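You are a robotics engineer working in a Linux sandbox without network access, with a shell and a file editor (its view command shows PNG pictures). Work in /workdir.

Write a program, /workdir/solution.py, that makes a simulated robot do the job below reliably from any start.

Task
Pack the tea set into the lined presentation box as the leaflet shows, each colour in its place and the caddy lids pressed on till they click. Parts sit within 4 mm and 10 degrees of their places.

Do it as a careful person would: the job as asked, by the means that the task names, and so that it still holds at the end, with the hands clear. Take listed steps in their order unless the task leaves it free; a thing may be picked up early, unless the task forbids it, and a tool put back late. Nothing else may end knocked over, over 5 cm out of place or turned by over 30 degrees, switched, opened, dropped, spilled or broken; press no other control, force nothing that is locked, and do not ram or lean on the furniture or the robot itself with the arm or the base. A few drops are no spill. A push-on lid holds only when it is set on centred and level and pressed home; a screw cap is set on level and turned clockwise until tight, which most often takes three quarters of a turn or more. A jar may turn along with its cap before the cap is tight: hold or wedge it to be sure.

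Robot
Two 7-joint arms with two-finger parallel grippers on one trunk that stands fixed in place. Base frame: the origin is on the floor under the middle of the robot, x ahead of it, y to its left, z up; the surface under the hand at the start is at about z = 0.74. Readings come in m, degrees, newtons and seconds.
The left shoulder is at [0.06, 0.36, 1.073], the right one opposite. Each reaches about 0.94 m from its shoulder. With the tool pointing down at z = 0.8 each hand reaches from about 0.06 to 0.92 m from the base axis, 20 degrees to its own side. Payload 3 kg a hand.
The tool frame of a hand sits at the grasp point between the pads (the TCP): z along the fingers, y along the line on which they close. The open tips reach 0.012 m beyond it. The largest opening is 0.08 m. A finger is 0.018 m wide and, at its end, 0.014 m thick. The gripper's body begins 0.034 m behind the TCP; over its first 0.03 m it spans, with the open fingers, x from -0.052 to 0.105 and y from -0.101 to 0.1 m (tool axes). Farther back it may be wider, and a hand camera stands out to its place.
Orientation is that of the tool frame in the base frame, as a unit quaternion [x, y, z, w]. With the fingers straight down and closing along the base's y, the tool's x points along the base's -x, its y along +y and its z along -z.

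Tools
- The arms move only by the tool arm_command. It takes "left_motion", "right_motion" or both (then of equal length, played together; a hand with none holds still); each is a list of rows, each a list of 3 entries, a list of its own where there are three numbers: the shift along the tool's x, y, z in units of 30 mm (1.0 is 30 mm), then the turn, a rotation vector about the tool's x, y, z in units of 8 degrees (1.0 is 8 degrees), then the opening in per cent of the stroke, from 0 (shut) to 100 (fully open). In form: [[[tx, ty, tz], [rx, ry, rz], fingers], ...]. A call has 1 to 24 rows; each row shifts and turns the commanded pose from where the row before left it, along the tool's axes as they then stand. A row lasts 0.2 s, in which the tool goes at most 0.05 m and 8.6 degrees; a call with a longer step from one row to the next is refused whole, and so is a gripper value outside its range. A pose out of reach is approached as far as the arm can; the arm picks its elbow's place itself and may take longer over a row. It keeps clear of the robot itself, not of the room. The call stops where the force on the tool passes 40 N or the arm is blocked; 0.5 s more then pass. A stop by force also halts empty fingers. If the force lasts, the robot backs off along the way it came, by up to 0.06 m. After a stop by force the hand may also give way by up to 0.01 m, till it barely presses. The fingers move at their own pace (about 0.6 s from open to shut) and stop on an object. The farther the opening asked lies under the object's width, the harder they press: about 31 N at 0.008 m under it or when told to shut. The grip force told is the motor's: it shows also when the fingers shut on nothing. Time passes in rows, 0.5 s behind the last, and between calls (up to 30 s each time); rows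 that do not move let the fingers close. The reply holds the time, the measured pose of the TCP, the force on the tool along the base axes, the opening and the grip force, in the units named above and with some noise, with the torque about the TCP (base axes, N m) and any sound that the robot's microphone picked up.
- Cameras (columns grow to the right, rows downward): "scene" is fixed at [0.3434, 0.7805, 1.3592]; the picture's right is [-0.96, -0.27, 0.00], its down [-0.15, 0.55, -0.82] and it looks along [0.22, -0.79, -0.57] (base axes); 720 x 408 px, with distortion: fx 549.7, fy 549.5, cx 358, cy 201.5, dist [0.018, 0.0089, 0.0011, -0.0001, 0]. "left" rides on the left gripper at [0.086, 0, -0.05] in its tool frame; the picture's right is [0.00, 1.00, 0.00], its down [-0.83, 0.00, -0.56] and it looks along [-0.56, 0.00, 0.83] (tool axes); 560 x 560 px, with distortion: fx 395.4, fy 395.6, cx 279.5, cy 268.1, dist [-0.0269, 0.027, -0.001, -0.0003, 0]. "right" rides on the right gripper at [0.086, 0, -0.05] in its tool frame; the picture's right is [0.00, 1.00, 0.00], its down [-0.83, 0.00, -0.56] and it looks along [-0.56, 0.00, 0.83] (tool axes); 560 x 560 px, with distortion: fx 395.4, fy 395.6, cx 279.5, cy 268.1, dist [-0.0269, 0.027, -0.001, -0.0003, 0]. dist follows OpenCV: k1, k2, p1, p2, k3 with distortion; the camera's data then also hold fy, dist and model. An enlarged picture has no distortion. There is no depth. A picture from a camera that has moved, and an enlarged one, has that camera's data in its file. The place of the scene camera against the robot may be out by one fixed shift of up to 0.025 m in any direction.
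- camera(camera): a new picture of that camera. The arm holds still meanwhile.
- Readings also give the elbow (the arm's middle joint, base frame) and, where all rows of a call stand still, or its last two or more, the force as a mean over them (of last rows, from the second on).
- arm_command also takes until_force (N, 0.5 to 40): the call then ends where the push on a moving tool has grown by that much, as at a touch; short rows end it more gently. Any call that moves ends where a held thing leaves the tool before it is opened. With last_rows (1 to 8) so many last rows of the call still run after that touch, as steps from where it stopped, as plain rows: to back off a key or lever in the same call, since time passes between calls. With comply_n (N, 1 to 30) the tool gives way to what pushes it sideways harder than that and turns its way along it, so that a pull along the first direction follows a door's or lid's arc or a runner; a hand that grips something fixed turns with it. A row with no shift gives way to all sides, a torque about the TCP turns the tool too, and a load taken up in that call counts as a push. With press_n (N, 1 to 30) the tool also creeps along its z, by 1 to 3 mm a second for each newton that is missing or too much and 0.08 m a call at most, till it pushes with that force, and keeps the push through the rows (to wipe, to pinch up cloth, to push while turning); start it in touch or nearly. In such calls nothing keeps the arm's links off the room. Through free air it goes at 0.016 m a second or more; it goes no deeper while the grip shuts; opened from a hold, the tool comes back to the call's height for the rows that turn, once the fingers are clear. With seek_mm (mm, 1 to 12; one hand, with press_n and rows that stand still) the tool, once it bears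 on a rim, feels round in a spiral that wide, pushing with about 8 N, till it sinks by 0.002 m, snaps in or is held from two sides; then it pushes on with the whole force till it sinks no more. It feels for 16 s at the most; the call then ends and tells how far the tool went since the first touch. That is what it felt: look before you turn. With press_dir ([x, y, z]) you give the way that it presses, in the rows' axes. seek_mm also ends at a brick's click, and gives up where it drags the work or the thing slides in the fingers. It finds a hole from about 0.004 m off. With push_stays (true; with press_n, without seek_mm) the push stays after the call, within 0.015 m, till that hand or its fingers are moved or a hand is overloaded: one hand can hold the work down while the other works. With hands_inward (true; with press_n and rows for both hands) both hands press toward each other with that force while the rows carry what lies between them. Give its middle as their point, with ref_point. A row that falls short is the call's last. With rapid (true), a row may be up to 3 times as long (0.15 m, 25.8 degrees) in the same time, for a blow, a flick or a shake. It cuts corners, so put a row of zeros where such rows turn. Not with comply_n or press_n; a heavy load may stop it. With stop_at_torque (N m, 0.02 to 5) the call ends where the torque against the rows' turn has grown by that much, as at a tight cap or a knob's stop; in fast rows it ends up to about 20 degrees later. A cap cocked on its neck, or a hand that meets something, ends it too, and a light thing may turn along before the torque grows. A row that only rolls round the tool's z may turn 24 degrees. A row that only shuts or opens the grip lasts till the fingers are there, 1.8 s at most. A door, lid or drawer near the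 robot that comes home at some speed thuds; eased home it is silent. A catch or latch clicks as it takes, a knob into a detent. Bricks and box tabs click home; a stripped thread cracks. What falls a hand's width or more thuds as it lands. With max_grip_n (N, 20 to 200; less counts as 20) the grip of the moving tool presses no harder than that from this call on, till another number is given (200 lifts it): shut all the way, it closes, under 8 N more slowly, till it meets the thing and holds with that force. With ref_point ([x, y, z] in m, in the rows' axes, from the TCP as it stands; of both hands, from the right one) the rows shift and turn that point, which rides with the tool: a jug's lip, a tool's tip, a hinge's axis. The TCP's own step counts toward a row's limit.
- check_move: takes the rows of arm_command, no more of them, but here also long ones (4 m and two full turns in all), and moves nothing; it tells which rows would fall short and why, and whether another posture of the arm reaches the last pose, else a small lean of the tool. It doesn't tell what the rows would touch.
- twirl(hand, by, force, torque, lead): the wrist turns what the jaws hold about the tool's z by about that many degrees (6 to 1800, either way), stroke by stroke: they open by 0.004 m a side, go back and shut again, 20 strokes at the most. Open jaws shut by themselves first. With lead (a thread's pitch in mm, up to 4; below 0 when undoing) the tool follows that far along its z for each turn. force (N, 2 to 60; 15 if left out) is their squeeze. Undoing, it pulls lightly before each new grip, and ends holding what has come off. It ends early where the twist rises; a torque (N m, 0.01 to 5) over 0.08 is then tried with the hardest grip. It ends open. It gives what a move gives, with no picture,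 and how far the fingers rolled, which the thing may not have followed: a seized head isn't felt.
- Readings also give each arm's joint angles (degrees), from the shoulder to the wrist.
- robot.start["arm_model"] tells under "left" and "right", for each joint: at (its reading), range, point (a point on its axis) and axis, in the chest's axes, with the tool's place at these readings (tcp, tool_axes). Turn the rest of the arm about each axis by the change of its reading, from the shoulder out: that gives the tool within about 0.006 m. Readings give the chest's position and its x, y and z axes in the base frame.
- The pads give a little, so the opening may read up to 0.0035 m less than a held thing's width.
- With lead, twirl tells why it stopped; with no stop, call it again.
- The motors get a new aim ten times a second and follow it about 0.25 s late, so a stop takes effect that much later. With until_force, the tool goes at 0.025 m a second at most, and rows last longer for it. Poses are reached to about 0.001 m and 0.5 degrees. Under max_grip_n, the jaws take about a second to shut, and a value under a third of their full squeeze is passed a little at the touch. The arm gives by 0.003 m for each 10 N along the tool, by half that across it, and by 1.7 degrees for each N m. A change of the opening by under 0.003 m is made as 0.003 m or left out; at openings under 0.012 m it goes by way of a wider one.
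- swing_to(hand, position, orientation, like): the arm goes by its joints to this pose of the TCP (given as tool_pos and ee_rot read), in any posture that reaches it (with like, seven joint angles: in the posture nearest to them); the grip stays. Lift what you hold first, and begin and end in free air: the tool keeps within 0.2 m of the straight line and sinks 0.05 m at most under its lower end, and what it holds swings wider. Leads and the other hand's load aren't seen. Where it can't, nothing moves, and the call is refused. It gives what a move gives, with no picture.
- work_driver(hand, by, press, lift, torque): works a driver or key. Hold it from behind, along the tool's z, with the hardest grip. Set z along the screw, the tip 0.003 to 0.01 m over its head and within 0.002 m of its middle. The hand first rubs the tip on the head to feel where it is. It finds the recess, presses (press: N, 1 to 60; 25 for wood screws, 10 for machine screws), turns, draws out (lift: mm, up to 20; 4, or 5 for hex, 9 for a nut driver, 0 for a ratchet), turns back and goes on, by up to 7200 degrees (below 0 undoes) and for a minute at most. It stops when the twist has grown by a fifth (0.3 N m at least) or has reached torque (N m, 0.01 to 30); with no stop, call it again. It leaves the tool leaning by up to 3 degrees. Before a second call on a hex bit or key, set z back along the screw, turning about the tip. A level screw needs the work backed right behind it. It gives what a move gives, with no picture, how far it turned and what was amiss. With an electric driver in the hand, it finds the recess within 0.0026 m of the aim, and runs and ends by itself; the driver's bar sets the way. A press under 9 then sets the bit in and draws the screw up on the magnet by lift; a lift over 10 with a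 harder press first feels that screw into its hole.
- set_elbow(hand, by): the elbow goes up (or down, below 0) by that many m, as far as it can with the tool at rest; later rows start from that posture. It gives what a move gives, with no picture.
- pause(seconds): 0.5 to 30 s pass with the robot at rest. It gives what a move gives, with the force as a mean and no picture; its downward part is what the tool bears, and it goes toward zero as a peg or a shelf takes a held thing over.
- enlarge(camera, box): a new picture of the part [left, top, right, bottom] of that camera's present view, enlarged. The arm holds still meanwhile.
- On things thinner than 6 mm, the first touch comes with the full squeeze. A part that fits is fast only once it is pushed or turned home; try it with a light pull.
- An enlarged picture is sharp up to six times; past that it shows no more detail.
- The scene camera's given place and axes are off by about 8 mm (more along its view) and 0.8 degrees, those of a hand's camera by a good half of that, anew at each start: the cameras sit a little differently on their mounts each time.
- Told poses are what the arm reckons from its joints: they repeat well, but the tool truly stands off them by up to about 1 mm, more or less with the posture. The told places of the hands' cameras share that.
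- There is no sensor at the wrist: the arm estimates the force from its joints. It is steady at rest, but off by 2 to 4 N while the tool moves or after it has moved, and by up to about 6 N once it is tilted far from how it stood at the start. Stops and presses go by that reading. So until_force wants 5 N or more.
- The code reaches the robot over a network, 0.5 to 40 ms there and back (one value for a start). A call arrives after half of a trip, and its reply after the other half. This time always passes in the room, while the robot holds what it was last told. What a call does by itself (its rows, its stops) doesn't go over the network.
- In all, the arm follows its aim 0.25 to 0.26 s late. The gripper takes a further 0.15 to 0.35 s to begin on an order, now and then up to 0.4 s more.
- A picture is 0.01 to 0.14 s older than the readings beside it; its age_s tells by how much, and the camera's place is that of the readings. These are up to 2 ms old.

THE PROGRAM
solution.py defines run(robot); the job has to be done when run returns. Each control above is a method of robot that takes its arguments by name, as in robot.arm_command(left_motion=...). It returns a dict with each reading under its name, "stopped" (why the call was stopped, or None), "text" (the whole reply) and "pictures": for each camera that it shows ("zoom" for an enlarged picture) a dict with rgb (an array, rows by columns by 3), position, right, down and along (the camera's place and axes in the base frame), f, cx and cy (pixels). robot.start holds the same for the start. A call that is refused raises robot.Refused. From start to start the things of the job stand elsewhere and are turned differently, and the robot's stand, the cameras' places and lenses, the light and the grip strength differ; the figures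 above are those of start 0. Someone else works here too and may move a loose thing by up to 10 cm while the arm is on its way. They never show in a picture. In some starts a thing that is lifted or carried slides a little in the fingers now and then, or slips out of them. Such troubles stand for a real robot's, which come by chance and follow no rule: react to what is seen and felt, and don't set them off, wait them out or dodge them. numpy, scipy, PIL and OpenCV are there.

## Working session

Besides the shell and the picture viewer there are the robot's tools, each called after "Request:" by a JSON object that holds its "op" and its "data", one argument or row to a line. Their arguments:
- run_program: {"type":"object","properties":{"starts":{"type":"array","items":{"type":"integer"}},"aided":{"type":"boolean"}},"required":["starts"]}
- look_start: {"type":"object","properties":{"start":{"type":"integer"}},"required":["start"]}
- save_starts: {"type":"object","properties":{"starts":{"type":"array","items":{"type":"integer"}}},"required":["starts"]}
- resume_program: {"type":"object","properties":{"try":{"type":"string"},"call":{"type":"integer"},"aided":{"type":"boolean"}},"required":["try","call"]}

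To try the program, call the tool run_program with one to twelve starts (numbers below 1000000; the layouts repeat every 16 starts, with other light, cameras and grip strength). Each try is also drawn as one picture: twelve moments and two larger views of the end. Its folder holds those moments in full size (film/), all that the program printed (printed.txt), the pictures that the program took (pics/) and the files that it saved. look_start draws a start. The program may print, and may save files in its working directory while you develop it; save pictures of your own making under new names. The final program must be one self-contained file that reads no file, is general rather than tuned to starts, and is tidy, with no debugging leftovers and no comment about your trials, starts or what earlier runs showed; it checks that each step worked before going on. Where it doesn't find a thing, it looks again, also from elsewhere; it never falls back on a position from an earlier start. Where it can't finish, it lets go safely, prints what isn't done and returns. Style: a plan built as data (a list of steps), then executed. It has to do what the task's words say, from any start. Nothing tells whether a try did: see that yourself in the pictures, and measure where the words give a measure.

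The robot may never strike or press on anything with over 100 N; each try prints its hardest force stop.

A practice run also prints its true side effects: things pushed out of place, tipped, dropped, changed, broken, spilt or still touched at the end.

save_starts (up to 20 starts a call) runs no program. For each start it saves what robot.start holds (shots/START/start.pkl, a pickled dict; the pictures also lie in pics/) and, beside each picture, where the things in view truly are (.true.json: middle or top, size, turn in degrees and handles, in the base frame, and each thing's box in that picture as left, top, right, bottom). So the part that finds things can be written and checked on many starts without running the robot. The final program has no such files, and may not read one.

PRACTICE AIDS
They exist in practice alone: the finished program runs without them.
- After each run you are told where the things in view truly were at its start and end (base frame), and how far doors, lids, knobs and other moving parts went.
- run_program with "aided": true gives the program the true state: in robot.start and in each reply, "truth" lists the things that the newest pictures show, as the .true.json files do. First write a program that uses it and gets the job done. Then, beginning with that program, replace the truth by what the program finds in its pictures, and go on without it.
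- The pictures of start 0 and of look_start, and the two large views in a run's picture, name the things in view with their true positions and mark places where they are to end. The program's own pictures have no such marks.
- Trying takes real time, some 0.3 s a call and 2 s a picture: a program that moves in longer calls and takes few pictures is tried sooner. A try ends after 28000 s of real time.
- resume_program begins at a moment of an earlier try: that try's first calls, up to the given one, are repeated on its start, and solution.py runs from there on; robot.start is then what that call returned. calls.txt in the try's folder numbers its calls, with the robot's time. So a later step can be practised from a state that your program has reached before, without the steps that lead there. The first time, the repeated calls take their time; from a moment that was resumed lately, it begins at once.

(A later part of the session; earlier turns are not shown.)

Request:
{"op": "run_program", "data": {
  "starts": [136,137,138,139,140,141,142,143,144,145,146,147],
  "aided": false
}}

```text
start 136: the program ran to its end; ended at 623 s after 329 calls; force stops 0; side effects: none; picture: runs/037_start136/film.png
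truly, at the start (base frame, m): lined presentation box middle [0.63, 0.0, 0.759], turned -90.0 degrees; tasting cup middle [0.493, 0.304, 0.754], turned -120.0 degrees; tasting cup middle [0.578, 0.304, 0.754], turned 73.0 degrees; tasting cup middle [0.762, 0.274, 0.754], turned 110.0 degrees; tasting cup middle [0.39, 0.119, 0.754], turned 55.0 degrees; tasting cup middle [0.468, 0.116, 0.754], turned -104.0 degrees; tasting cup middle [0.582, 0.221, 0.754], turned -12.0 degrees; little teapot middle [0.853, 0.279, 0.765], turned -106.0 degrees; little teapot lid middle [0.69, 0.231, 0.754], turned 107.0 degrees; sharing pitcher middle [0.789, 0.038, 0.764], turned 160.0 degrees; tea strainer middle [0.8, -0.04, 0.75], turned 90.0 degrees; sample caddy middle [0.423, -0.014, 0.765], turned 62.0 degrees; sample caddy middle [0.374, -0.142, 0.765], turned 58.0 degrees; cup coaster middle [0.633, -0.253, 0.772], turned -92.0 degrees; cup coaster middle [0.632, -0.278, 0.772], turned -92.0 degrees; cup coaster middle [0.631, -0.303, 0.772], turned -92.0 degrees
truly, at the end (base frame, m): lined presentation box middle [0.63, 0.001, 0.759], turned -90.0 degrees; tasting cup middle [0.618, 0.128, 0.764], turned -149.0 degrees; tasting cup middle [0.619, 0.065, 0.764], turned 62.0 degrees; tasting cup middle [0.618, 0.001, 0.764], turned 114.0 degrees; tasting cup middle [0.556, 0.129, 0.764], turned 55.0 degrees; tasting cup middle [0.557, 0.064, 0.764], turned -99.0 degrees; tasting cup middle [0.556, 0.001, 0.764], turned -42.0 degrees; little teapot middle [0.694, 0.034, 0.775], turned -90.0 degrees; little teapot lid middle [0.693, 0.028, 0.804], turned -90.0 degrees; sharing pitcher middle [0.694, -0.062, 0.774], turned -180.0 degrees; tea strainer middle [0.695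, -0.061, 0.796], turned 70.0 degrees; sample caddy middle [0.695, 0.132, 0.775], turned 62.0 degrees; sample caddy middle [0.695, -0.13, 0.775], turned 107.0 degrees; cup coaster middle [0.622, -0.112, 0.777], turned -90.0 degrees; cup coaster middle [0.623, -0.087, 0.777], turned -90.0 degrees; cup coaster middle [0.622, -0.061, 0.777], turned -90.0 degrees
The tea set is packed.

start 137: the program ran to its end; ended at 686 s after 351 calls; force stops 0; side effects: none; picture: runs/037_start137/film.png
truly, at the start (base frame, m): lined presentation box middle [0.63, 0.1, 0.759], turned -90.0 degrees; tasting cup middle [0.786, 0.153, 0.754], turned -27.0 degrees; tasting cup middle [0.384, 0.188, 0.754], turned 96.0 degrees; tasting cup middle [0.64, 0.398, 0.754], turned 132.0 degrees; tasting cup middle [0.409, 0.098, 0.754], turned -78.0 degrees; tasting cup middle [0.534, 0.335, 0.754], turned -140.0 degrees; tasting cup middle [0.69, 0.316, 0.754], turned -109.0 degrees; little teapot middle [0.826, 0.4, 0.765], turned 57.0 degrees; little teapot lid middle [0.461, 0.176, 0.754], turned -111.0 degrees; sharing pitcher middle [0.795, 0.252, 0.764], turned 166.0 degrees; tea strainer middle [0.858, -0.185, 0.75], turned -116.0 degrees; sample caddy middle [0.476, 0.02, 0.765], turned -88.0 degrees; sample caddy middle [0.511, -0.153, 0.765], turned -167.0 degrees; cup coaster middle [0.722, -0.146, 0.772], turned -98.0 degrees; cup coaster middle [0.719, -0.171, 0.772], turned -98.0 degrees; cup coaster middle [0.716, -0.196, 0.772], turned -98.0 degrees
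truly, at the end (base frame, m): lined presentation box middle [0.63, 0.1, 0.759], turned -90.0 degrees; tasting cup middle [0.619, 0.229, 0.764], turned 34.0 degrees; tasting cup middle [0.619, 0.164, 0.764], turned 132.0 degrees; tasting cup middle [0.619, 0.101, 0.764], turned 132.0 degrees; tasting cup middle [0.557, 0.228, 0.764], turned -118.0 degrees; tasting cup middle [0.557, 0.163, 0.764], turned -153.0 degrees; tasting cup middle [0.556, 0.1, 0.764], turned -139.0 degrees; little teapot middle [0.694, 0.133, 0.775], turned -88.0 degrees; little teapot lid middle [0.694, 0.127, 0.804], turned -89.0 degrees; sharing pitcher middle [0.694, 0.037, 0.774], turned -179.0 degrees; tea strainer middle [0.694, 0.038, 0.796], turned -116.0 degrees; sample caddy middle [0.695, 0.231, 0.775], turned -47.0 degrees; sample caddy middle [0.694, -0.031, 0.775], turned 167.0 degrees; cup coaster middle [0.622, -0.012, 0.777], turned -90.0 degrees; cup coaster middle [0.622, 0.038, 0.777], turned -90.0 degrees; cup coaster middle [0.622, -0.036, 0.777], turned -90.0 degrees
the green caddy slipped out of the fingers
The tea set is packed.

start 138: the program ran to its end; ended at 604 s after 318 calls; force stops 0; side effects: none; picture: runs/037_start138/film.png
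truly, at the start (base frame, m): lined presentation box middle [0.63, 0.0, 0.759], turned -90.0 degrees; tasting cup middle [0.437, 0.126, 0.754], turned -138.0 degrees; tasting cup middle [0.449, 0.236, 0.754], turned -76.0 degrees; tasting cup middle [0.679, 0.259, 0.754], turned 86.0 degrees; tasting cup middle [0.561, 0.22, 0.754], turned -9.0 degrees; tasting cup middle [0.773, 0.216, 0.754], turned -104.0 degrees; tasting cup middle [0.603, 0.303, 0.754], turned 0.0 degrees; little teapot middle [0.88, 0.301, 0.765], turned -80.0 degrees; little teapot lid middle [0.793, 0.145, 0.754], turned -115.0 degrees; sharing pitcher middle [0.8, 0.065, 0.764], turned -179.0 degrees; tea strainer middle [0.787, -0.099, 0.75], turned 93.0 degrees; sample caddy middle [0.372, -0.125, 0.765], turned -4.0 degrees; sample caddy middle [0.452, -0.204, 0.765], turned -18.0 degrees; cup coaster middle [0.597, -0.217, 0.772], turned -89.0 degrees; cup coaster middle [0.598, -0.242, 0.772], turned -89.0 degrees; cup coaster middle [0.598, -0.267, 0.772], turned -89.0 degrees
truly, at the end (base frame, m): lined presentation box middle [0.63, 0.001, 0.759], turned -90.0 degrees; tasting cup middle [0.618, 0.129, 0.764], turned 131.0 degrees; tasting cup middle [0.618, 0.065, 0.764], turned -11.0 degrees; tasting cup middle [0.619, 0.001, 0.764], turned 86.0 degrees; tasting cup middle [0.557, 0.129, 0.764], turned -110.0 degrees; tasting cup middle [0.557, 0.065, 0.764], turned -70.0 degrees; tasting cup middle [0.557, 0.001, 0.764], turned 70.0 degrees; little teapot middle [0.695, 0.035, 0.775], turned -90.0 degrees; little teapot lid middle [0.693, 0.028, 0.804], turned -88.0 degrees; sharing pitcher middle [0.695, -0.061, 0.774], turned 179.0 degrees; tea strainer middle [0.695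, -0.061, 0.796], turned 109.0 degrees; sample caddy middle [0.695, 0.132, 0.775], turned 26.0 degrees; sample caddy middle [0.695, -0.13, 0.775], turned 42.0 degrees; cup coaster middle [0.622, -0.136, 0.777], turned -90.0 degrees; cup coaster middle [0.622, -0.086, 0.777], turned -90.0 degrees; cup coaster middle [0.623, -0.061, 0.777], turned -90.0 degrees
The tea set is packed.

start 139: the program ran to its end; ended at 723 s after 366 calls; force stops 0; side effects: none; picture: runs/037_start139/film.png
truly, at the start (base frame, m): lined presentation box middle [0.68, -0.05, 0.759], turned -90.0 degrees; tasting cup middle [0.62, 0.156, 0.754], turned 91.0 degrees; tasting cup middle [0.528, -0.144, 0.754], turned -179.0 degrees; tasting cup middle [0.764, 0.272, 0.754], turned 10.0 degrees; tasting cup middle [0.658, 0.227, 0.754], turned -161.0 degrees; tasting cup middle [0.745, 0.179, 0.754], turned 81.0 degrees; little teapot middle [0.853, 0.239, 0.765], turned 71.0 degrees; little teapot lid middle [0.833, 0.096, 0.754], turned 92.0 degrees; sharing pitcher middle [0.84, 0.006, 0.764], turned 106.0 degrees; tea strainer middle [0.838, -0.115, 0.75], turned 95.0 degrees; sample caddy middle [0.522, 0.091, 0.765], turned 125.0 degrees; sample caddy middle [0.584, -0.32, 0.765], turned -85.0 degrees; cup coaster middle [0.762, -0.252, 0.772], turned -87.0 degrees; cup coaster middle [0.763, -0.277, 0.772], turned -87.0 degrees; cup coaster middle [0.764, -0.302, 0.772], turned -87.0 degrees; cup coaster middle [0.765, -0.327, 0.772], turned -87.0 degrees
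truly, at the end (base frame, m): lined presentation box middle [0.68, -0.05, 0.759], turned -90.0 degrees; tasting cup middle [0.667, 0.077, 0.764], turned 31.0 degrees; tasting cup middle [0.668, 0.014, 0.764], turned -138.0 degrees; tasting cup middle [0.669, -0.049, 0.764], turned 21.0 degrees; tasting cup middle [0.607, 0.078, 0.764], turned 159.0 degrees; tasting cup middle [0.607, 0.015, 0.764], turned 66.0 degrees; tasting cup middle [0.606, -0.051, 0.764], turned -135.0 degrees; little teapot middle [0.746, -0.016, 0.776], turned -90.0 degrees; little teapot lid middle [0.745, -0.023, 0.805], turned -90.0 degrees; sharing pitcher middle [0.744, -0.112, 0.774], turned -180.0 degrees; tea strainer middle [0.745, -0.112, 0.796], turned 55.0 degrees; sample caddy middle [0.744, 0.081, 0.775], turned 130.0 degrees; sample caddy middle [0.745, -0.18, 0.775], turned -24.0 degrees; cup coaster middle [0.672, -0.187, 0.777], turned -90.0 degrees; cup coaster middle [0.673, -0.112, 0.777], turned -90.0 degrees; cup coaster middle [0.672, -0.137, 0.777], turned 90.0 degrees
The tea set is packed.

start 140: the program ran to its end; ended at 896 s after 442 calls; force stops 0; side effects: none; picture: runs/037_start140/film.png
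truly, at the start (base frame, m): lined presentation box middle [0.63, 0.0, 0.759], turned -90.0 degrees; tasting cup middle [0.502, 0.267, 0.754], turned -40.0 degrees; tasting cup middle [0.459, 0.074, 0.754], turned -174.0 degrees; tasting cup middle [0.944, 0.287, 0.754], turned 158.0 degrees; tasting cup middle [0.589, 0.321, 0.754], turned 36.0 degrees; tasting cup middle [0.584, 0.231, 0.754], turned -118.0 degrees; tasting cup middle [0.672, 0.234, 0.754], turned 77.0 degrees; little teapot middle [0.794, 0.202, 0.765], turned -93.0 degrees; little teapot lid middle [0.812, 0.119, 0.754], turned -175.0 degrees; sharing pitcher middle [0.785, -0.147, 0.764], turned 99.0 degrees; tea strainer middle [0.796, -0.004, 0.75], turned 80.0 degrees; sample caddy middle [0.42, -0.01, 0.765], turned 52.0 degrees; sample caddy middle [0.411, -0.317, 0.765], turned -62.0 degrees; cup coaster middle [0.656, -0.267, 0.772], turned -104.0 degrees; cup coaster middle [0.65, -0.292, 0.772], turned -104.0 degrees; cup coaster middle [0.644, -0.316, 0.772], turned -104.0 degrees
truly, at the end (base frame, m): lined presentation box middle [0.63, 0.0, 0.759], turned -90.0 degrees; tasting cup middle [0.618, 0.128, 0.764], turned 50.0 degrees; tasting cup middle [0.618, 0.064, 0.764], turned 175.0 degrees; tasting cup middle [0.618, 0.0, 0.764], turned -91.0 degrees; tasting cup middle [0.556, 0.064, 0.764], turned -123.0 degrees; tasting cup middle [0.557, 0.001, 0.764], turned 57.0 degrees; little teapot middle [0.694, 0.034, 0.775], turned -90.0 degrees; little teapot lid middle [0.694, 0.027, 0.804], turned -91.0 degrees; sharing pitcher middle [0.694, -0.062, 0.774], turned -179.0 degrees; tea strainer middle [0.694, -0.063, 0.796], turned 80.0 degrees; sample caddy middle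 [0.694, -0.131, 0.775], turned 63.0 degrees; cup coaster middle [0.622, -0.112, 0.777], turned -90.0 degrees; cup coaster middle [0.622, -0.137, 0.777], turned -91.0 degrees; bamboo tea scoop middle [0.553, -0.098, 0.76], turned -91.0 degrees; sample caddy lid middle [0.695, 0.131, 0.803], turned 149.0 degrees; sample caddy lid middle [0.694, -0.131, 0.803], turned -15.0 degrees
the scoop did not go in
the scoop did not go in
the scoop does not sit right
The tea set is packed.

start 141: the program ran to its end; ended at 623 s after 324 calls; force stops 0; side effects: none; picture: runs/037_start141/film.png
truly, at the start (base frame, m): lined presentation box middle [0.63, 0.0, 0.759], turned -90.0 degrees; tasting cup middle [0.531, 0.317, 0.754], turned -15.0 degrees; tasting cup middle [0.44, 0.133, 0.754], turned -175.0 degrees; tasting cup middle [0.66, 0.293, 0.754], turned -127.0 degrees; tasting cup middle [0.381, 0.228, 0.754], turned 55.0 degrees; tasting cup middle [0.698, 0.212, 0.754], turned 99.0 degrees; tasting cup middle [0.537, 0.219, 0.754], turned 116.0 degrees; little teapot middle [0.79, 0.311, 0.765], turned -21.0 degrees; little teapot lid middle [0.801, 0.046, 0.754], turned 112.0 degrees; sharing pitcher middle [0.783, 0.2, 0.764], turned -1.0 degrees; tea strainer middle [0.797, -0.065, 0.75], turned 87.0 degrees; sample caddy middle [0.384, -0.065, 0.765], turned -12.0 degrees; sample caddy middle [0.468, -0.126, 0.765], turned 175.0 degrees; cup coaster middle [0.614, -0.203, 0.772], turned -84.0 degrees; cup coaster middle [0.617, -0.227, 0.772], turned -84.0 degrees; cup coaster middle [0.62, -0.252, 0.772], turned -84.0 degrees
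truly, at the end (base frame, m): lined presentation box middle [0.63, 0.0, 0.759], turned -90.0 degrees; tasting cup middle [0.618, 0.127, 0.764], turned -45.0 degrees; tasting cup middle [0.619, 0.064, 0.764], turned -135.0 degrees; tasting cup middle [0.618, -0.001, 0.764], turned -138.0 degrees; tasting cup middle [0.555, 0.129, 0.764], turned -165.0 degrees; tasting cup middle [0.557, 0.064, 0.764], turned 155.0 degrees; tasting cup middle [0.556, 0.0, 0.764], turned -173.0 degrees; little teapot middle [0.694, 0.033, 0.775], turned -88.0 degrees; little teapot lid middle [0.695, 0.028, 0.804], turned -90.0 degrees; sharing pitcher middle [0.696, -0.062, 0.774], turned 178.0 degrees; tea strainer middle [0.696, -0.063, 0.796], turned 87.0 degrees; sample caddy middle [0.695, 0.131, 0.775], turned 98.0 degrees; sample caddy middle [0.693, -0.131, 0.775], turned -125.0 degrees; cup coaster middle [0.622, -0.062, 0.777], turned -90.0 degrees; cup coaster middle [0.622, -0.137, 0.777], turned -90.0 degrees; cup coaster middle [0.622, -0.086, 0.777], turned 90.0 degrees
The tea set is packed.

start 142: the program ran to its end; ended at 5861 s after 2403 calls; force stops 0; side effects: none; picture: runs/037_start142/film.png
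truly, at the start (base frame, m): lined presentation box middle [0.629, -0.042, 0.759], turned -88.0 degrees; tasting cup middle [0.9, 0.225, 0.754], turned -108.0 degrees; tasting cup middle [0.455, 0.079, 0.754], turned 102.0 degrees; tasting cup middle [0.382, 0.257, 0.754], turned 27.0 degrees; tasting cup middle [0.571, 0.178, 0.754], turned -89.0 degrees; tasting cup middle [0.655, 0.178, 0.754], turned 142.0 degrees; tasting cup middle [0.374, 0.127, 0.754], turned -45.0 degrees; little teapot middle [0.76, 0.236, 0.765], turned -28.0 degrees; little teapot lid middle [0.644, 0.253, 0.754], turned -17.0 degrees; sharing pitcher middle [0.797, 0.009, 0.764], turned 179.0 degrees; tea strainer middle [0.79, -0.107, 0.75], turned 90.0 degrees; sample caddy middle [0.574, -0.333, 0.765], turned 112.0 degrees; sample caddy middle [0.496, -0.321, 0.765], turned -62.0 degrees; cup coaster middle [0.735, -0.304, 0.772], turned -92.0 degrees; cup coaster middle [0.734, -0.329, 0.772], turned -92.0 degrees; cup coaster middle [0.734, -0.354, 0.772], turned -92.0 degrees
truly, at the end (base frame, m): lined presentation box middle [0.628, -0.043, 0.759], turned -88.0 degrees; tasting cup middle [0.611, 0.083, 0.764], turned 154.0 degrees; tasting cup middle [0.615, 0.019, 0.764], turned 103.0 degrees; tasting cup middle [0.617, -0.043, 0.764], turned 13.0 degrees; tasting cup middle [0.55, 0.083, 0.764], turned -80.0 degrees; tasting cup middle [0.553, 0.019, 0.764], turned -135.0 degrees; tasting cup middle [0.554, -0.046, 0.764], turned -89.0 degrees; little teapot middle [0.691, -0.007, 0.775], turned -88.0 degrees; little teapot lid middle [0.69, -0.013, 0.804], turned -87.0 degrees; sharing pitcher middle [0.809, -0.043, 0.764], turned -177.0 degrees; tea strainer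 middle [0.79, -0.107, 0.75], turned 90.0 degrees; sample caddy middle [0.493, -0.056, 0.763], turned 179.0 degrees; sample caddy middle [0.697, -0.173, 0.775], turned -62.0 degrees; cup coaster middle [0.625, -0.18, 0.777], turned -88.0 degrees; cup coaster middle [0.623, -0.105, 0.777], turned 92.0 degrees; cup coaster middle [0.623, -0.131, 0.777], turned 92.0 degrees
the pitcher is not where it was
the pitcher was not found
the pitcher was not found
the pitcher was not found
the teapot has to be taken anew
the teapot has to be taken anew
the pot lid could not be gripped
the red lid did not go in
the red lid is not where it was
the red lid was not found
the red lid was not found
the green lid is not where it was
the green lid could not be gripped
the white cup needs another grasp
the white cup is not where it was
the white cup is not where it was
the white cup does not sit right
the white cup could not be gripped
the white cup could not be gripped
the coaster 1 is not where it was
the coaster 3 has to be taken anew
the coaster 3 has to be taken anew
the coaster 3 has to be taken anew
the coaster 3 has to be taken anew
the coaster 3 slipped out of the fingers
the scoop could not be gripped
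the scoop could not be gripped
the scoop could not be gripped
the scoop could not be gripped
the scoop could not be gripped
the scoop could not be gripped
the red caddy does not sit right
the red caddy did not go in
the red caddy did not go in
the red caddy is not where it was
Not done: pitcher, strainer, red caddy, red lid, white cup, scoop

start 143: the program ran to its end; ended at 656 s after 341 calls; force stops 0; side effects: none; picture: runs/037_start143/film.png
truly, at the start (base frame, m): lined presentation box middle [0.63, -0.05, 0.759], turned -90.0 degrees; tasting cup middle [0.52, 0.256, 0.754], turned -37.0 degrees; tasting cup middle [0.445, 0.001, 0.754], turned 127.0 degrees; tasting cup middle [0.707, 0.245, 0.754], turned 90.0 degrees; tasting cup middle [0.426, 0.1, 0.754], turned 50.0 degrees; tasting cup middle [0.702, 0.173, 0.754], turned 95.0 degrees; tasting cup middle [0.619, 0.173, 0.754], turned 112.0 degrees; little teapot middle [0.787, 0.204, 0.765], turned -99.0 degrees; little teapot lid middle [0.886, 0.231, 0.754], turned 45.0 degrees; sharing pitcher middle [0.787, 0.053, 0.764], turned -168.0 degrees; tea strainer middle [0.858, -0.325, 0.75], turned 93.0 degrees; sample caddy middle [0.453, -0.324, 0.765], turned -19.0 degrees; sample caddy middle [0.471, -0.254, 0.765], turned 82.0 degrees; cup coaster middle [0.714, -0.271, 0.772], turned -98.0 degrees; cup coaster middle [0.711, -0.296, 0.772], turned -98.0 degrees; cup coaster middle [0.707, -0.32, 0.772], turned -98.0 degrees
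truly, at the end (base frame, m): lined presentation box middle [0.63, -0.05, 0.759], turned -90.0 degrees; tasting cup middle [0.618, 0.013, 0.764], turned 172.0 degrees; tasting cup middle [0.618, -0.05, 0.764], turned 80.0 degrees; tasting cup middle [0.557, 0.077, 0.764], turned 10.0 degrees; tasting cup middle [0.556, 0.013, 0.764], turned 150.0 degrees; tasting cup middle [0.556, -0.05, 0.764], turned 136.0 degrees; little teapot middle [0.694, -0.015, 0.775], turned -90.0 degrees; little teapot lid middle [0.694, -0.021, 0.804], turned -90.0 degrees; sharing pitcher middle [0.695, -0.112, 0.774], turned 178.0 degrees; tea strainer middle [0.695, -0.111, 0.796], turned 118.0 degrees; sample caddy middle [0.694, -0.18, 0.775], turned 82.0 degrees; cup coaster middle [0.623, -0.112, 0.777], turned -90.0 degrees; cup coaster middle [0.623, -0.186, 0.777], turned -90.0 degrees; cup coaster middle [0.623, -0.137, 0.777], turned -89.0 degrees; cup coaster middle [0.621, -0.162, 0.777], turned -90.0 degrees; bamboo tea scoop middle [0.552, -0.148, 0.76], turned -90.0 degrees
the strainer is not where it was
The tea set is packed.

start 144: the program ran to its end; ended at 708 s after 365 calls; force stops 0; side effects: none; picture: runs/037_start144/film.png
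truly, at the start (base frame, m): lined presentation box middle [0.685, 0.054, 0.759], turned -89.0 degrees; tasting cup middle [0.455, 0.055, 0.754], turned -105.0 degrees; tasting cup middle [0.586, 0.305, 0.754], turned 178.0 degrees; tasting cup middle [0.669, 0.343, 0.754], turned 99.0 degrees; tasting cup middle [0.427, 0.256, 0.754], turned 124.0 degrees; tasting cup middle [0.764, 0.277, 0.754], turned 84.0 degrees; tasting cup middle [0.528, -0.057, 0.754], turned 177.0 degrees; little teapot middle [0.863, 0.345, 0.765], turned -167.0 degrees; little teapot lid middle [0.846, 0.233, 0.754], turned 108.0 degrees; sharing pitcher middle [0.844, 0.126, 0.764], turned -174.0 degrees; tea strainer middle [0.85, 0.01, 0.75], turned 90.0 degrees; sample caddy middle [0.477, -0.299, 0.765], turned -88.0 degrees; sample caddy middle [0.553, -0.298, 0.765], turned 145.0 degrees; cup coaster middle [0.75, -0.174, 0.772], turned -80.0 degrees; cup coaster middle [0.755, -0.199, 0.772], turned -80.0 degrees; cup coaster middle [0.759, -0.223, 0.772], turned -80.0 degrees
truly, at the end (base frame, m): lined presentation box middle [0.685, 0.054, 0.759], turned -89.0 degrees; tasting cup middle [0.67, 0.181, 0.764], turned 166.0 degrees; tasting cup middle [0.672, 0.117, 0.764], turned -141.0 degrees; tasting cup middle [0.674, 0.053, 0.764], turned 98.0 degrees; tasting cup middle [0.609, 0.181, 0.764], turned -114.0 degrees; tasting cup middle [0.609, 0.116, 0.764], turned 30.0 degrees; tasting cup middle [0.611, 0.051, 0.764], turned -178.0 degrees; little teapot middle [0.748, 0.089, 0.775], turned -89.0 degrees; little teapot lid middle [0.749, 0.082, 0.804], turned -90.0 degrees; sharing pitcher middle [0.751, -0.008, 0.774], turned -178.0 degrees; tea strainer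 middle [0.751, -0.008, 0.796], turned -9.0 degrees; sample caddy middle [0.746, 0.185, 0.775], turned -148.0 degrees; sample caddy middle [0.752, -0.075, 0.775], turned 86.0 degrees; cup coaster middle [0.679, -0.008, 0.777], turned -89.0 degrees; cup coaster middle [0.68, -0.058, 0.777], turned -89.0 degrees; cup coaster middle [0.681, -0.083, 0.777], turned -89.0 degrees
The tea set is packed.

start 145: the program ran to its end; ended at 725 s after 377 calls; force stops 0; side effects: none; picture: runs/037_start145/film.png
truly, at the start (base frame, m): lined presentation box middle [0.691, 0.045, 0.759], turned -90.0 degrees; tasting cup middle [0.522, 0.086, 0.754], turned 163.0 degrees; tasting cup middle [0.499, 0.341, 0.754], turned -54.0 degrees; tasting cup middle [0.704, 0.351, 0.754], turned 114.0 degrees; tasting cup middle [0.462, 0.185, 0.754], turned -92.0 degrees; tasting cup middle [0.786, 0.268, 0.754], turned -27.0 degrees; tasting cup middle [0.489, -0.053, 0.754], turned -126.0 degrees; little teapot middle [0.9, 0.34, 0.765], turned 135.0 degrees; little teapot lid middle [0.573, 0.297, 0.754], turned -94.0 degrees; sharing pitcher middle [0.847, 0.149, 0.764], turned 173.0 degrees; tea strainer middle [0.905, -0.248, 0.75], turned 47.0 degrees; sample caddy middle [0.618, -0.22, 0.765], turned -74.0 degrees; sample caddy middle [0.474, -0.277, 0.765], turned -169.0 degrees; cup coaster middle [0.769, -0.222, 0.772], turned -102.0 degrees; cup coaster middle [0.763, -0.246, 0.772], turned -102.0 degrees; cup coaster middle [0.758, -0.271, 0.772], turned -102.0 degrees
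truly, at the end (base frame, m): lined presentation box middle [0.691, 0.044, 0.759], turned -90.0 degrees; tasting cup middle [0.681, 0.174, 0.764], turned -108.0 degrees; tasting cup middle [0.68, 0.11, 0.764], turned -70.0 degrees; tasting cup middle [0.679, 0.045, 0.764], turned 116.0 degrees; tasting cup middle [0.62, 0.173, 0.764], turned -133.0 degrees; tasting cup middle [0.618, 0.11, 0.764], turned -39.0 degrees; tasting cup middle [0.618, 0.045, 0.764], turned -136.0 degrees; little teapot middle [0.754, 0.078, 0.776], turned -90.0 degrees; little teapot lid middle [0.753, 0.073, 0.805], turned -90.0 degrees; sharing pitcher middle [0.755, -0.018, 0.774], turned 179.0 degrees; tea strainer middle [0.756, -0.018, 0.796], turned 65.0 degrees; sample caddy middle [0.756, 0.175, 0.775], turned -95.0 degrees; sample caddy middle [0.755, -0.086, 0.775], turned -89.0 degrees; cup coaster middle [0.684, -0.017, 0.777], turned -90.0 degrees; cup coaster middle [0.682, -0.093, 0.777], turned -91.0 degrees; cup coaster middle [0.683, -0.067, 0.777], turned 89.0 degrees
the teapot has to be taken anew
the green caddy is not where it was
The tea set is packed.

start 146: the program ran to its end; ended at 699 s after 353 calls; force stops 0; side effects: none; picture: runs/037_start146/film.png
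truly, at the start (base frame, m): lined presentation box middle [0.68, 0.05, 0.759], turned -90.0 degrees; tasting cup middle [0.689, 0.34, 0.754], turned 94.0 degrees; tasting cup middle [0.505, 0.306, 0.754], turned -113.0 degrees; tasting cup middle [0.775, 0.286, 0.754], turned -105.0 degrees; tasting cup middle [0.518, 0.079, 0.754], turned -142.0 degrees; tasting cup middle [0.415, 0.092, 0.754], turned 156.0 degrees; tasting cup middle [0.695, 0.264, 0.754], turned 92.0 degrees; little teapot middle [0.906, 0.369, 0.765], turned -5.0 degrees; little teapot lid middle [0.631, 0.278, 0.754], turned -13.0 degrees; sharing pitcher middle [0.843, 0.133, 0.764], turned -179.0 degrees; tea strainer middle [0.839, -0.002, 0.75], turned 94.0 degrees; sample caddy middle [0.655, -0.185, 0.765], turned -140.0 degrees; sample caddy middle [0.635, -0.278, 0.765], turned 103.0 degrees; cup coaster middle [0.748, -0.201, 0.772], turned -83.0 degrees; cup coaster middle [0.751, -0.226, 0.772], turned -83.0 degrees; cup coaster middle [0.754, -0.251, 0.772], turned -83.0 degrees
truly, at the end (base frame, m): lined presentation box middle [0.68, 0.051, 0.759], turned -90.0 degrees; tasting cup middle [0.668, 0.179, 0.764], turned 104.0 degrees; tasting cup middle [0.668, 0.115, 0.764], turned -123.0 degrees; tasting cup middle [0.668, 0.051, 0.764], turned -105.0 degrees; tasting cup middle [0.606, 0.179, 0.764], turned -102.0 degrees; tasting cup middle [0.606, 0.115, 0.764], turned 151.0 degrees; tasting cup middle [0.605, 0.051, 0.764], turned -8.0 degrees; little teapot middle [0.745, 0.086, 0.775], turned -90.0 degrees; little teapot lid middle [0.745, 0.079, 0.804], turned -89.0 degrees; sharing pitcher middle [0.744, -0.012, 0.774], turned 180.0 degrees; tea strainer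 middle [0.744, -0.012, 0.796], turned 94.0 degrees; sample caddy middle [0.744, 0.182, 0.775], turned -55.0 degrees; sample caddy middle [0.744, -0.08, 0.775], turned 53.0 degrees; cup coaster middle [0.672, -0.012, 0.777], turned -90.0 degrees; cup coaster middle [0.672, -0.086, 0.777], turned -90.0 degrees; cup coaster middle [0.672, -0.036, 0.777], turned 90.0 degrees
the pitcher is not where it was
The tea set is packed.

start 147: the program ran to its end; ended at 715 s after 360 calls; force stops 0; side effects: none; picture: runs/037_start147/film.png
truly, at the start (base frame, m): lined presentation box middle [0.669, -0.047, 0.759], turned -87.0 degrees; tasting cup middle [0.424, 0.235, 0.754], turned 58.0 degrees; tasting cup middle [0.457, -0.072, 0.754], turned 173.0 degrees; tasting cup middle [0.574, 0.202, 0.754], turned -26.0 degrees; tasting cup middle [0.655, 0.27, 0.754], turned -70.0 degrees; tasting cup middle [0.748, 0.218, 0.754], turned 89.0 degrees; tasting cup middle [0.674, 0.188, 0.754], turned -155.0 degrees; little teapot middle [0.937, 0.239, 0.765], turned -105.0 degrees; little teapot lid middle [0.791, 0.283, 0.754], turned 109.0 degrees; sharing pitcher middle [0.846, -0.185, 0.764], turned 89.0 degrees; tea strainer middle [0.846, -0.088, 0.75], turned 87.0 degrees; sample caddy middle [0.611, -0.327, 0.765], turned -88.0 degrees; sample caddy middle [0.427, -0.235, 0.765], turned 52.0 degrees; cup coaster middle [0.779, -0.283, 0.772], turned -82.0 degrees; cup coaster middle [0.782, -0.308, 0.772], turned -82.0 degrees; cup coaster middle [0.786, -0.332, 0.772], turned -82.0 degrees
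truly, at the end (base frame, m): lined presentation box middle [0.669, -0.047, 0.759], turned -87.0 degrees; tasting cup middle [0.651, 0.08, 0.764], turned -28.0 degrees; tasting cup middle [0.654, 0.016, 0.764], turned 161.0 degrees; tasting cup middle [0.657, -0.048, 0.764], turned -12.0 degrees; tasting cup middle [0.589, 0.077, 0.764], turned -107.0 degrees; tasting cup middle [0.592, 0.013, 0.764], turned 82.0 degrees; tasting cup middle [0.596, -0.051, 0.764], turned 179.0 degrees; little teapot middle [0.731, -0.008, 0.775], turned -88.0 degrees; little teapot lid middle [0.732, -0.015, 0.804], turned -87.0 degrees; sharing pitcher middle [0.736, -0.105, 0.774], turned -177.0 degrees; tea strainer middle [0.737, -0.105, 0.796], turned 81.0 degrees; sample caddy middle [0.727, 0.087, 0.775], turned -30.0 degrees; sample caddy middle [0.741, -0.175, 0.775], turned 120.0 degrees; cup coaster middle [0.669, -0.185, 0.777], turned -87.0 degrees; cup coaster middle [0.668, -0.159, 0.777], turned 93.0 degrees; cup coaster middle [0.665, -0.109, 0.777], turned -87.0 degrees
The tea set is packed.
```

View /workdir/runs/037_start142/film.png

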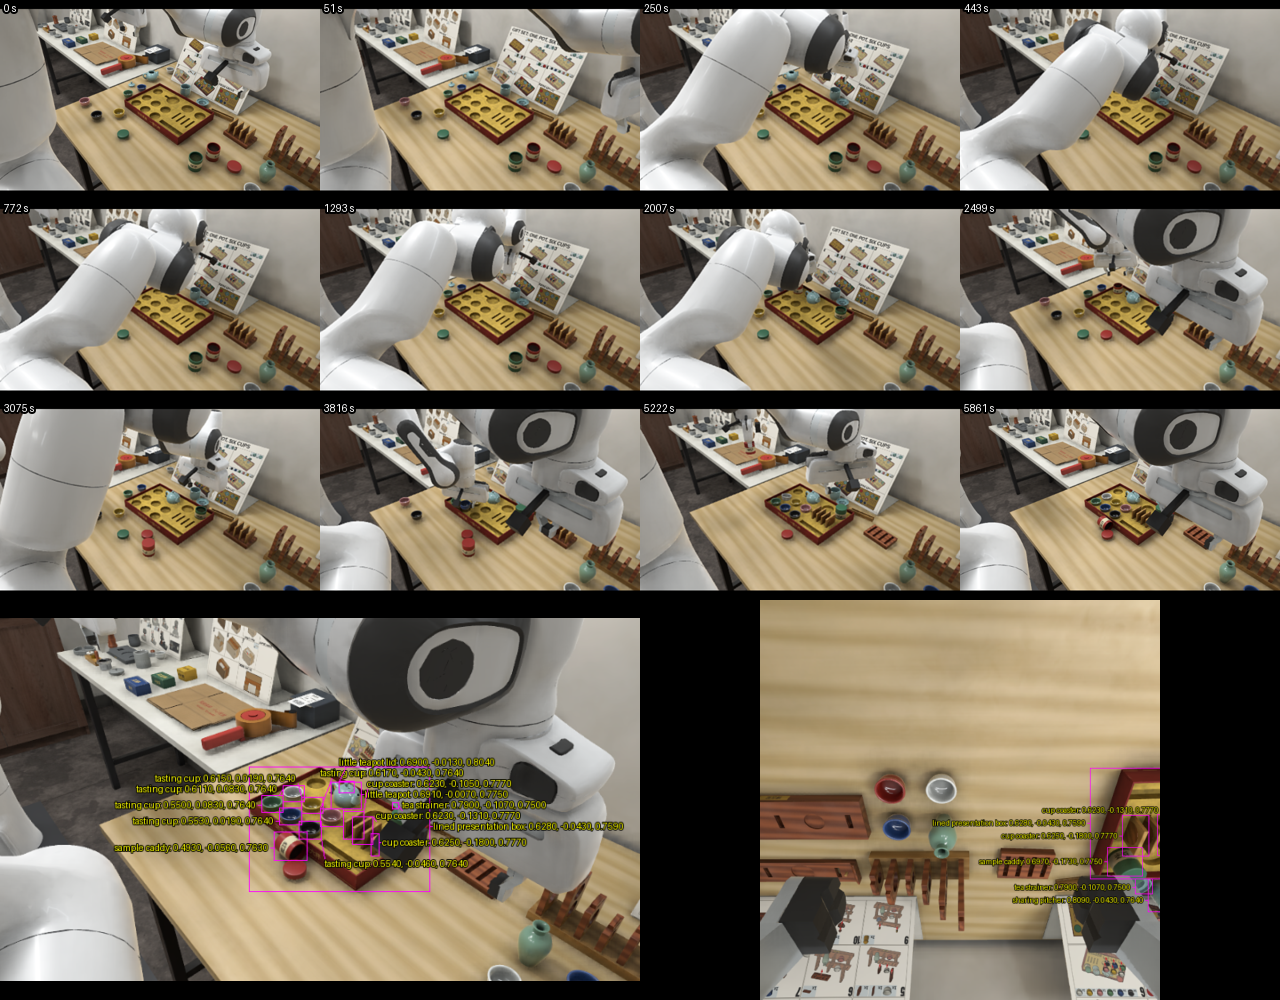

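```bash
cd /workdir; ls runs/037_start142 runs/037_start142/film; ls runs/037_start142/pics | wc -l; head -90 runs/037_start142/calls.txt | cut -c1-150; cat src/35_strays.py; cat dev/replay.py | head -80
```

```text
runs/037_start142:
calls.txt
film
film.png
pics
printed.txt
solution.py

runs/037_start142/film:
00_0s.png
01_51s.png
02_250s.png
03_443s.png
04_772s.png
05_1293s.png
06_2007s.png
07_2499s.png
08_3075s.png
09_3816s.png
10_5222s.png
11_5861s.png
1636
1 2.4 s arm_command
2 4.9 s arm_command
3 4.9 s camera
4 7.1 s arm_command
5 7.1 s camera
6 9.1 s arm_command
7 9.1 s camera
8 10.8 s arm_command
9 10.8 s camera
10 13.2 s arm_command
11 13.2 s camera
12 17.6 s arm_command
13 17.6 s camera
14 20.0 s arm_command
15 20.0 s camera
16 21.9 s arm_command
17 21.9 s camera
18 25.1 s arm_command
19 25.1 s camera
20 28.3 s arm_command
21 30.2 s arm_command
22 30.2 s camera
23 32.4 s arm_command
24 32.4 s camera
25 34.4 s arm_command
26 34.4 s camera
27 36.2 s arm_command
28 36.2 s camera
29 38.6 s arm_command
30 38.6 s camera
31 43.0 s arm_command
32 43.0 s camera
33 45.4 s arm_command
34 45.4 s camera
35 47.4 s arm_command
36 47.4 s camera
37 50.5 s arm_command
38 50.5 s camera
39 81.6 s arm_command
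40 85.6 s arm_command
41 85.6 s camera
42 91.0 s arm_command
43 92.5 s arm_command
44 92.5 s camera
45 93.8 s set_elbow
46 99.2 s arm_command
47 101.5 s arm_command
48 101.5 s camera
49 103.7 s arm_command
50 103.7 s camera
51 108.0 s arm_command
52 113.3 s arm_command
53 114.2 s arm_command
54 114.2 s camera
55 119.7 s arm_command
56 122.0 s arm_command
57 122.0 s camera
58 123.8 s arm_command
59 123.8 s camera
60 126.2 s arm_command
61 126.2 s camera
62 157.3 s arm_command
63 160.6 s arm_command
64 160.7 s camera
65 166.0 s arm_command
66 168.3 s arm_command
67 168.3 s camera
68 170.1 s arm_command
69 170.1 s camera
70 172.5 s arm_command
71 172.5 s camera
72 186.6 s arm_command
73 189.9 s arm_command
74 189.9 s camera
75 195.3 s arm_command
76 197.6 s arm_command
77 197.6 s camera
78 199.4 s arm_command
79 199.4 s camera
80 201.7 s arm_command
81 201.8 s camera
82 237.1 s arm_command
83 240.4 s arm_command
84 240.4 s camera
85 245.8 s arm_command
86 248.1 s arm_command
87 248.1 s camera
88 249.9 s arm_command
89 249.9 s camera
90 252.3 s arm_command
# ---------------------------------------------------------------------------
# Finding a part that has been moved or has fallen, however it lies
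# ---------------------------------------------------------------------------

LINING_TINT = (-0.1, 0.04, 0.4)


def likeness(view, colour):
    """How much more each pixel looks like this colour than like the table or the lining, from 0 to 1."""
    hue = np.log((view.image + 8) / (view.eye.wood + 8)) @ OPPONENT
    own, wood, lining = (np.exp(-(((hue - other) / [0.8, 0.1 + 0.3 * abs(other[1]), 0.14]) ** 2).sum(2))
                         for other in (colour, (0, 0, 0), LINING_TINT))
    return np.float32(view.open * own / (own + 3 * (wood + lining) + 0.15))


class Lookout:
    """A blurred piece of a view, which tells for many places at once how well a shape would fit there."""
    PIXEL, REACH, HALF = 2 * MM, 28, 80

    def __init__(self, view, places, colour):
        self.view, self.centre = view, view.project(places.mean(0))
        self.zoom = np.linalg.norm(view.origin - places.mean(0)) / view.lens[0, 0] / self.PIXEL
        field = edge_directions(view.image) * view.open
        warp = np.c_[self.zoom * np.eye(2), self.HALF - self.zoom * self.centre]
        layers = [cv2.GaussianBlur(np.float32(layer), (0, 0), 0.75 / self.zoom)
                  for layer in (field.real, field.imag, likeness(view, colour))]
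        layers = [cv2.warpAffine(layer, warp, (2 * self.HALF + 1,) * 2) for layer in layers]
        self.windows = np.lib.stride_tricks.sliding_window_view(np.array(layers), (2 * self.REACH + 1,) * 2, (1, 2))
        self.shifts = self.pixels(places, self.REACH)

    def pixels(self, points, limit):
        """Rows and columns of points, counted from `limit` short of the centre."""
        offsets = (self.view.project(points) - self.centre) * self.zoom
        return (offsets + limit).round().clip(0, 2 * limit).astype(int).T[::-1]

    def answer(self, shape, pose, body):
        """The evidence of edges and colour for the shape, once it is shifted from the centre to each place."""
        points, tangents = (column[::2] for column in shape.outline(apply(inverse(pose), self.view.origin)))
        points, tangents = apply(pose, points), tangents @ pose[:3, :3].T
        direction = ((unit(self.view.project(points + 1e-4 * tangents) - self.view.project(points))) @ [1j, 1]) ** 2
        rows, columns = self.pixels(points, self.HALF - self.REACH)
        edges = np.tensordot(np.float32([direction.real, direction.imag]), self.windows[:2, rows, columns], 2)
        rows, columns = self.pixels(apply(pose, body), self.HALF - self.REACH)
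        return (0.2 * self.windows[2, rows, columns].mean(0) - edges / (len(points) + 40))[tuple(self.shifts)]


def tumbles(part, views, spot, ground):
    """Rough poses for a part near a spot: the likeliest few that are upright, on the side and upside down."""
    steps, heights = np.arange(-30, 31, 2.4) * MM, np.arange(2, 76, 2.4) * MM + ground
    places = np.stack(np.meshgrid(steps + spot[0], steps + spot[1], heights), -1).reshape(-1, 3)
    lookouts, centre = [Lookout(view, places, part.colour) for view in views], part.shape.height / 2 * UP
    chance = np.random.default_rng(0)
    body, middle = centre + 0.75 * (chance.choice(part.shape.skin, 24) - centre), places.mean(0)

    def placed(turn):
        answer = sum(lookout.answer(part.shape, frame(turn, middle - turn @ centre), body) for lookout in lookouts)
        answer[places[:, 2] + ((part.shape.hull - centre) @ turn[2]).min() < ground - 4 * MM] = 0
        return answer.max(), frame(turn, places[answer.argmax()] - turn @ centre)

    def likeliest(found, count):
        kept = {}
        for _, pose in sorted(found, key=lambda pair: -pair[0]):
            like = kept.setdefault(lean_of(pose) // 60, [])
            if len(like) < count and not any(same_pose(part, pose, other) for other in like):
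                like.append(pose)
        return sum(kept.values(), [])

    turns = Rotation.random(1200 if part.kind.turns else 250, random_state=0).as_matrix()
    found = likeliest(map(placed, turns), 6)
    found = [placed(turn @ pose[:3, :3]) for pose in found for turn in turn_matrix(chance.normal(size=(24, 3)) * 8)]
    return likeliest(found, 4)


def same_pose(part, pose, other):
    centre, cosines = part.shape.height / 2 * UP, (pose[:3, :3] * other[:3, :3]).sum(0)
    return (np.linalg.norm(apply(pose, centre) - apply(other, centre)) < 6 * MM and cosines[2] > 0.96
            and (cosines[0] > 0.9 or not part.kind.turns))


def patches(scene, part, views, area):
    """Spots that show the part's colour where no known thing does, the clearest and nearest first."""
    chart, heights = Chart(*area, 4 * MM), scene.table + np.arange(10, 65, 12) * MM
    totals, counts = np.zeros((2, len(heights), *chart.shape))
    for view in map(View.copy, views):
        for other in scene.known(but=part):
            if other is scene.leaflet or other.colour == part.colour:
                view.blank(other.skin())
        view.image = likeness(view, part.colour)
        for total, count, height in zip(totals, counts, heights):
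            flat, seen = (cv2.GaussianBlur(np.float32(layer), (0, 0), 3) for layer in view.flatten(chart, height))
            total += seen * np.sqrt(flat / (seen + 0.1))
            count += seen
    places, worth = chart.places(*np.indices(chart.shape)), (totals / (counts + 0.5)).max(0)
    worth[worth < 0.2] = -np.inf
    if part.pose is not None:
        cluttered = cKDTree(scene.taken).query(places)[0] < 12 * MM
        worth -= np.linalg.norm(places - part.middle[:2], axis=2) + 0.3 * cluttered
    while np.isfinite(worth.max()):
        spot = places.reshape(-1, 2)[worth.argmax()]
        yield np.r_[spot, scene.table + 0.025]
        worth[np.linalg.norm(places - spot, axis=2) < 0.033] = -np.inf


def pin_down(scene, part, views, spot, hints=()):
    """The pose near a spot at which the part explains most of the edges that no known thing does."""
    views = [view for view in views if view.covers(level(*spot), 0) and view.shows(view.project(spot))]
    views = sorted(views, key=lambda view: np.linalg.norm(view.origin - spot))[:4]
    if len(views) < 2:
        return Match(None)
    views, centre = [view.copy() for view in views], part.shape.height / 2 * UP
    for view, other in itertools.product(views, scene.known(but=part)):
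        if other is not scene.rack and view.covers(other.pose, other.shape.span):
            view.strike(other.shape, other.pose, scene.floor(other, other.pose))
    matches = [Match(None)]
    for pose in [*hints, *tumbles(part, views, spot, scene.table + scene.over_box(spot, -0.03) * Case.FLOOR)]:
        for shift, turn in ((2.5 * MM, 7), (1.5 * MM, 4)):
            middle, axes = apply(pose, centre), pose[:3, :3].T[:3 if part.kind.turns else 2]
            freedom = [*shift * np.eye(3, 6), *np.c_[0 * axes, np.radians(turn) * axes]]
            match = fit(part.shape, pose, views, freedom, middle, scene.over_box(middle) * (scene.table + Case.LINING))
            pose = match.pose
        ground = scene.table + scene.over_box(middle, -0.01) * Case.FLOOR
        sunk = apply(pose, part.shape.hull)[:, 2].min() < ground - 4 * MM
        clutter = part.pose is not None and cKDTree(scene.taken).query(middle[:2])[0] < 6 * MM
        if not (sunk or clutter or match.seen < 0.9 or scene.mistaken(part, pose, views)):
            matches.append(match)
    return max(matches, key=merit)


def merit(match):
    return (match.score - 0.55) * match.count


def guesses(scene, part, views, area):
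    """Poses at which the views seem to show a lost part: standing, or else lying anyhow."""
    spots = patches(scene, part, views, area)
    for in_box in (False, True):
        yield from (pose for _, pose in scene.search([part], views, area, in_box))
    for count in (3, 6, 8, 8):
        matches = sorted((pin_down(scene, part, views, spot) for spot in itertools.islice(spots, count)), key=merit)
        yield from (match.pose for match in matches[:-3:-1] if match.score > 0.62)
"""replay.py RUN UNTIL [script]: feeds the run's recorded replies to its own solution.py; at the first call past UNTIL
runs the script with `job`, `G` (the program's globals) and `frames`."""
import sys, os, glob, pickle, cv2, numpy as np, tempfile, inspect
class Stop(BaseException): pass
def replay(run, until, hook=None, source=None):
    d = '/workdir/runs/' + run; log = pickle.load(open(d + '/rec.pkl', 'rb'))
    files = sorted((f for f in glob.glob(d + '/pics/*.png') if not f.split('/')[-1].startswith('000')), key=lambda f: int(f.split('/')[-1].split('_')[0]))
    class Robot:
        class Refused(Exception): pass
        start = log[0][2]; n = 0; k = 0
        def __getattr__(s, name):
            def f(**kw):
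                s.n += 1
                if s.n > until:
                    s.frames = [fi.frame for fi in inspect.stack()]; s.locals = [dict(f.f_locals) for f in s.frames]; raise Stop
                nm, kw0, r = log[s.n]; assert nm == name, (s.n, nm, name)
                if 'refused' in r: raise s.Refused(r['refused'])
                r = dict(r)
                if r.get('pictures'):
                    r['pictures'] = {c: dict(p, rgb=cv2.imread(files[s.k])[..., ::-1].copy()) for c, p in r['pictures'].items()}; s.k += 1
                return r
            return f
    here = os.getcwd(); os.makedirs('/tmp/replay', exist_ok=True); os.chdir('/tmp/replay'); G = {'__name__': 'sol'}
    exec(compile(source or open(d + '/solution.py').read(), d + '/solution.py', 'exec'), G)
    jobs = []; init = G['Job'].__init__
    def init2(s, r): init(s, r); jobs.append(s)
    G['Job'].__init__ = init2
    if hook: hook(G)
    robot = Robot()
    try: G['run'](robot)
    except Stop: pass
    os.chdir(here)
    return G, jobs[0], robot
```

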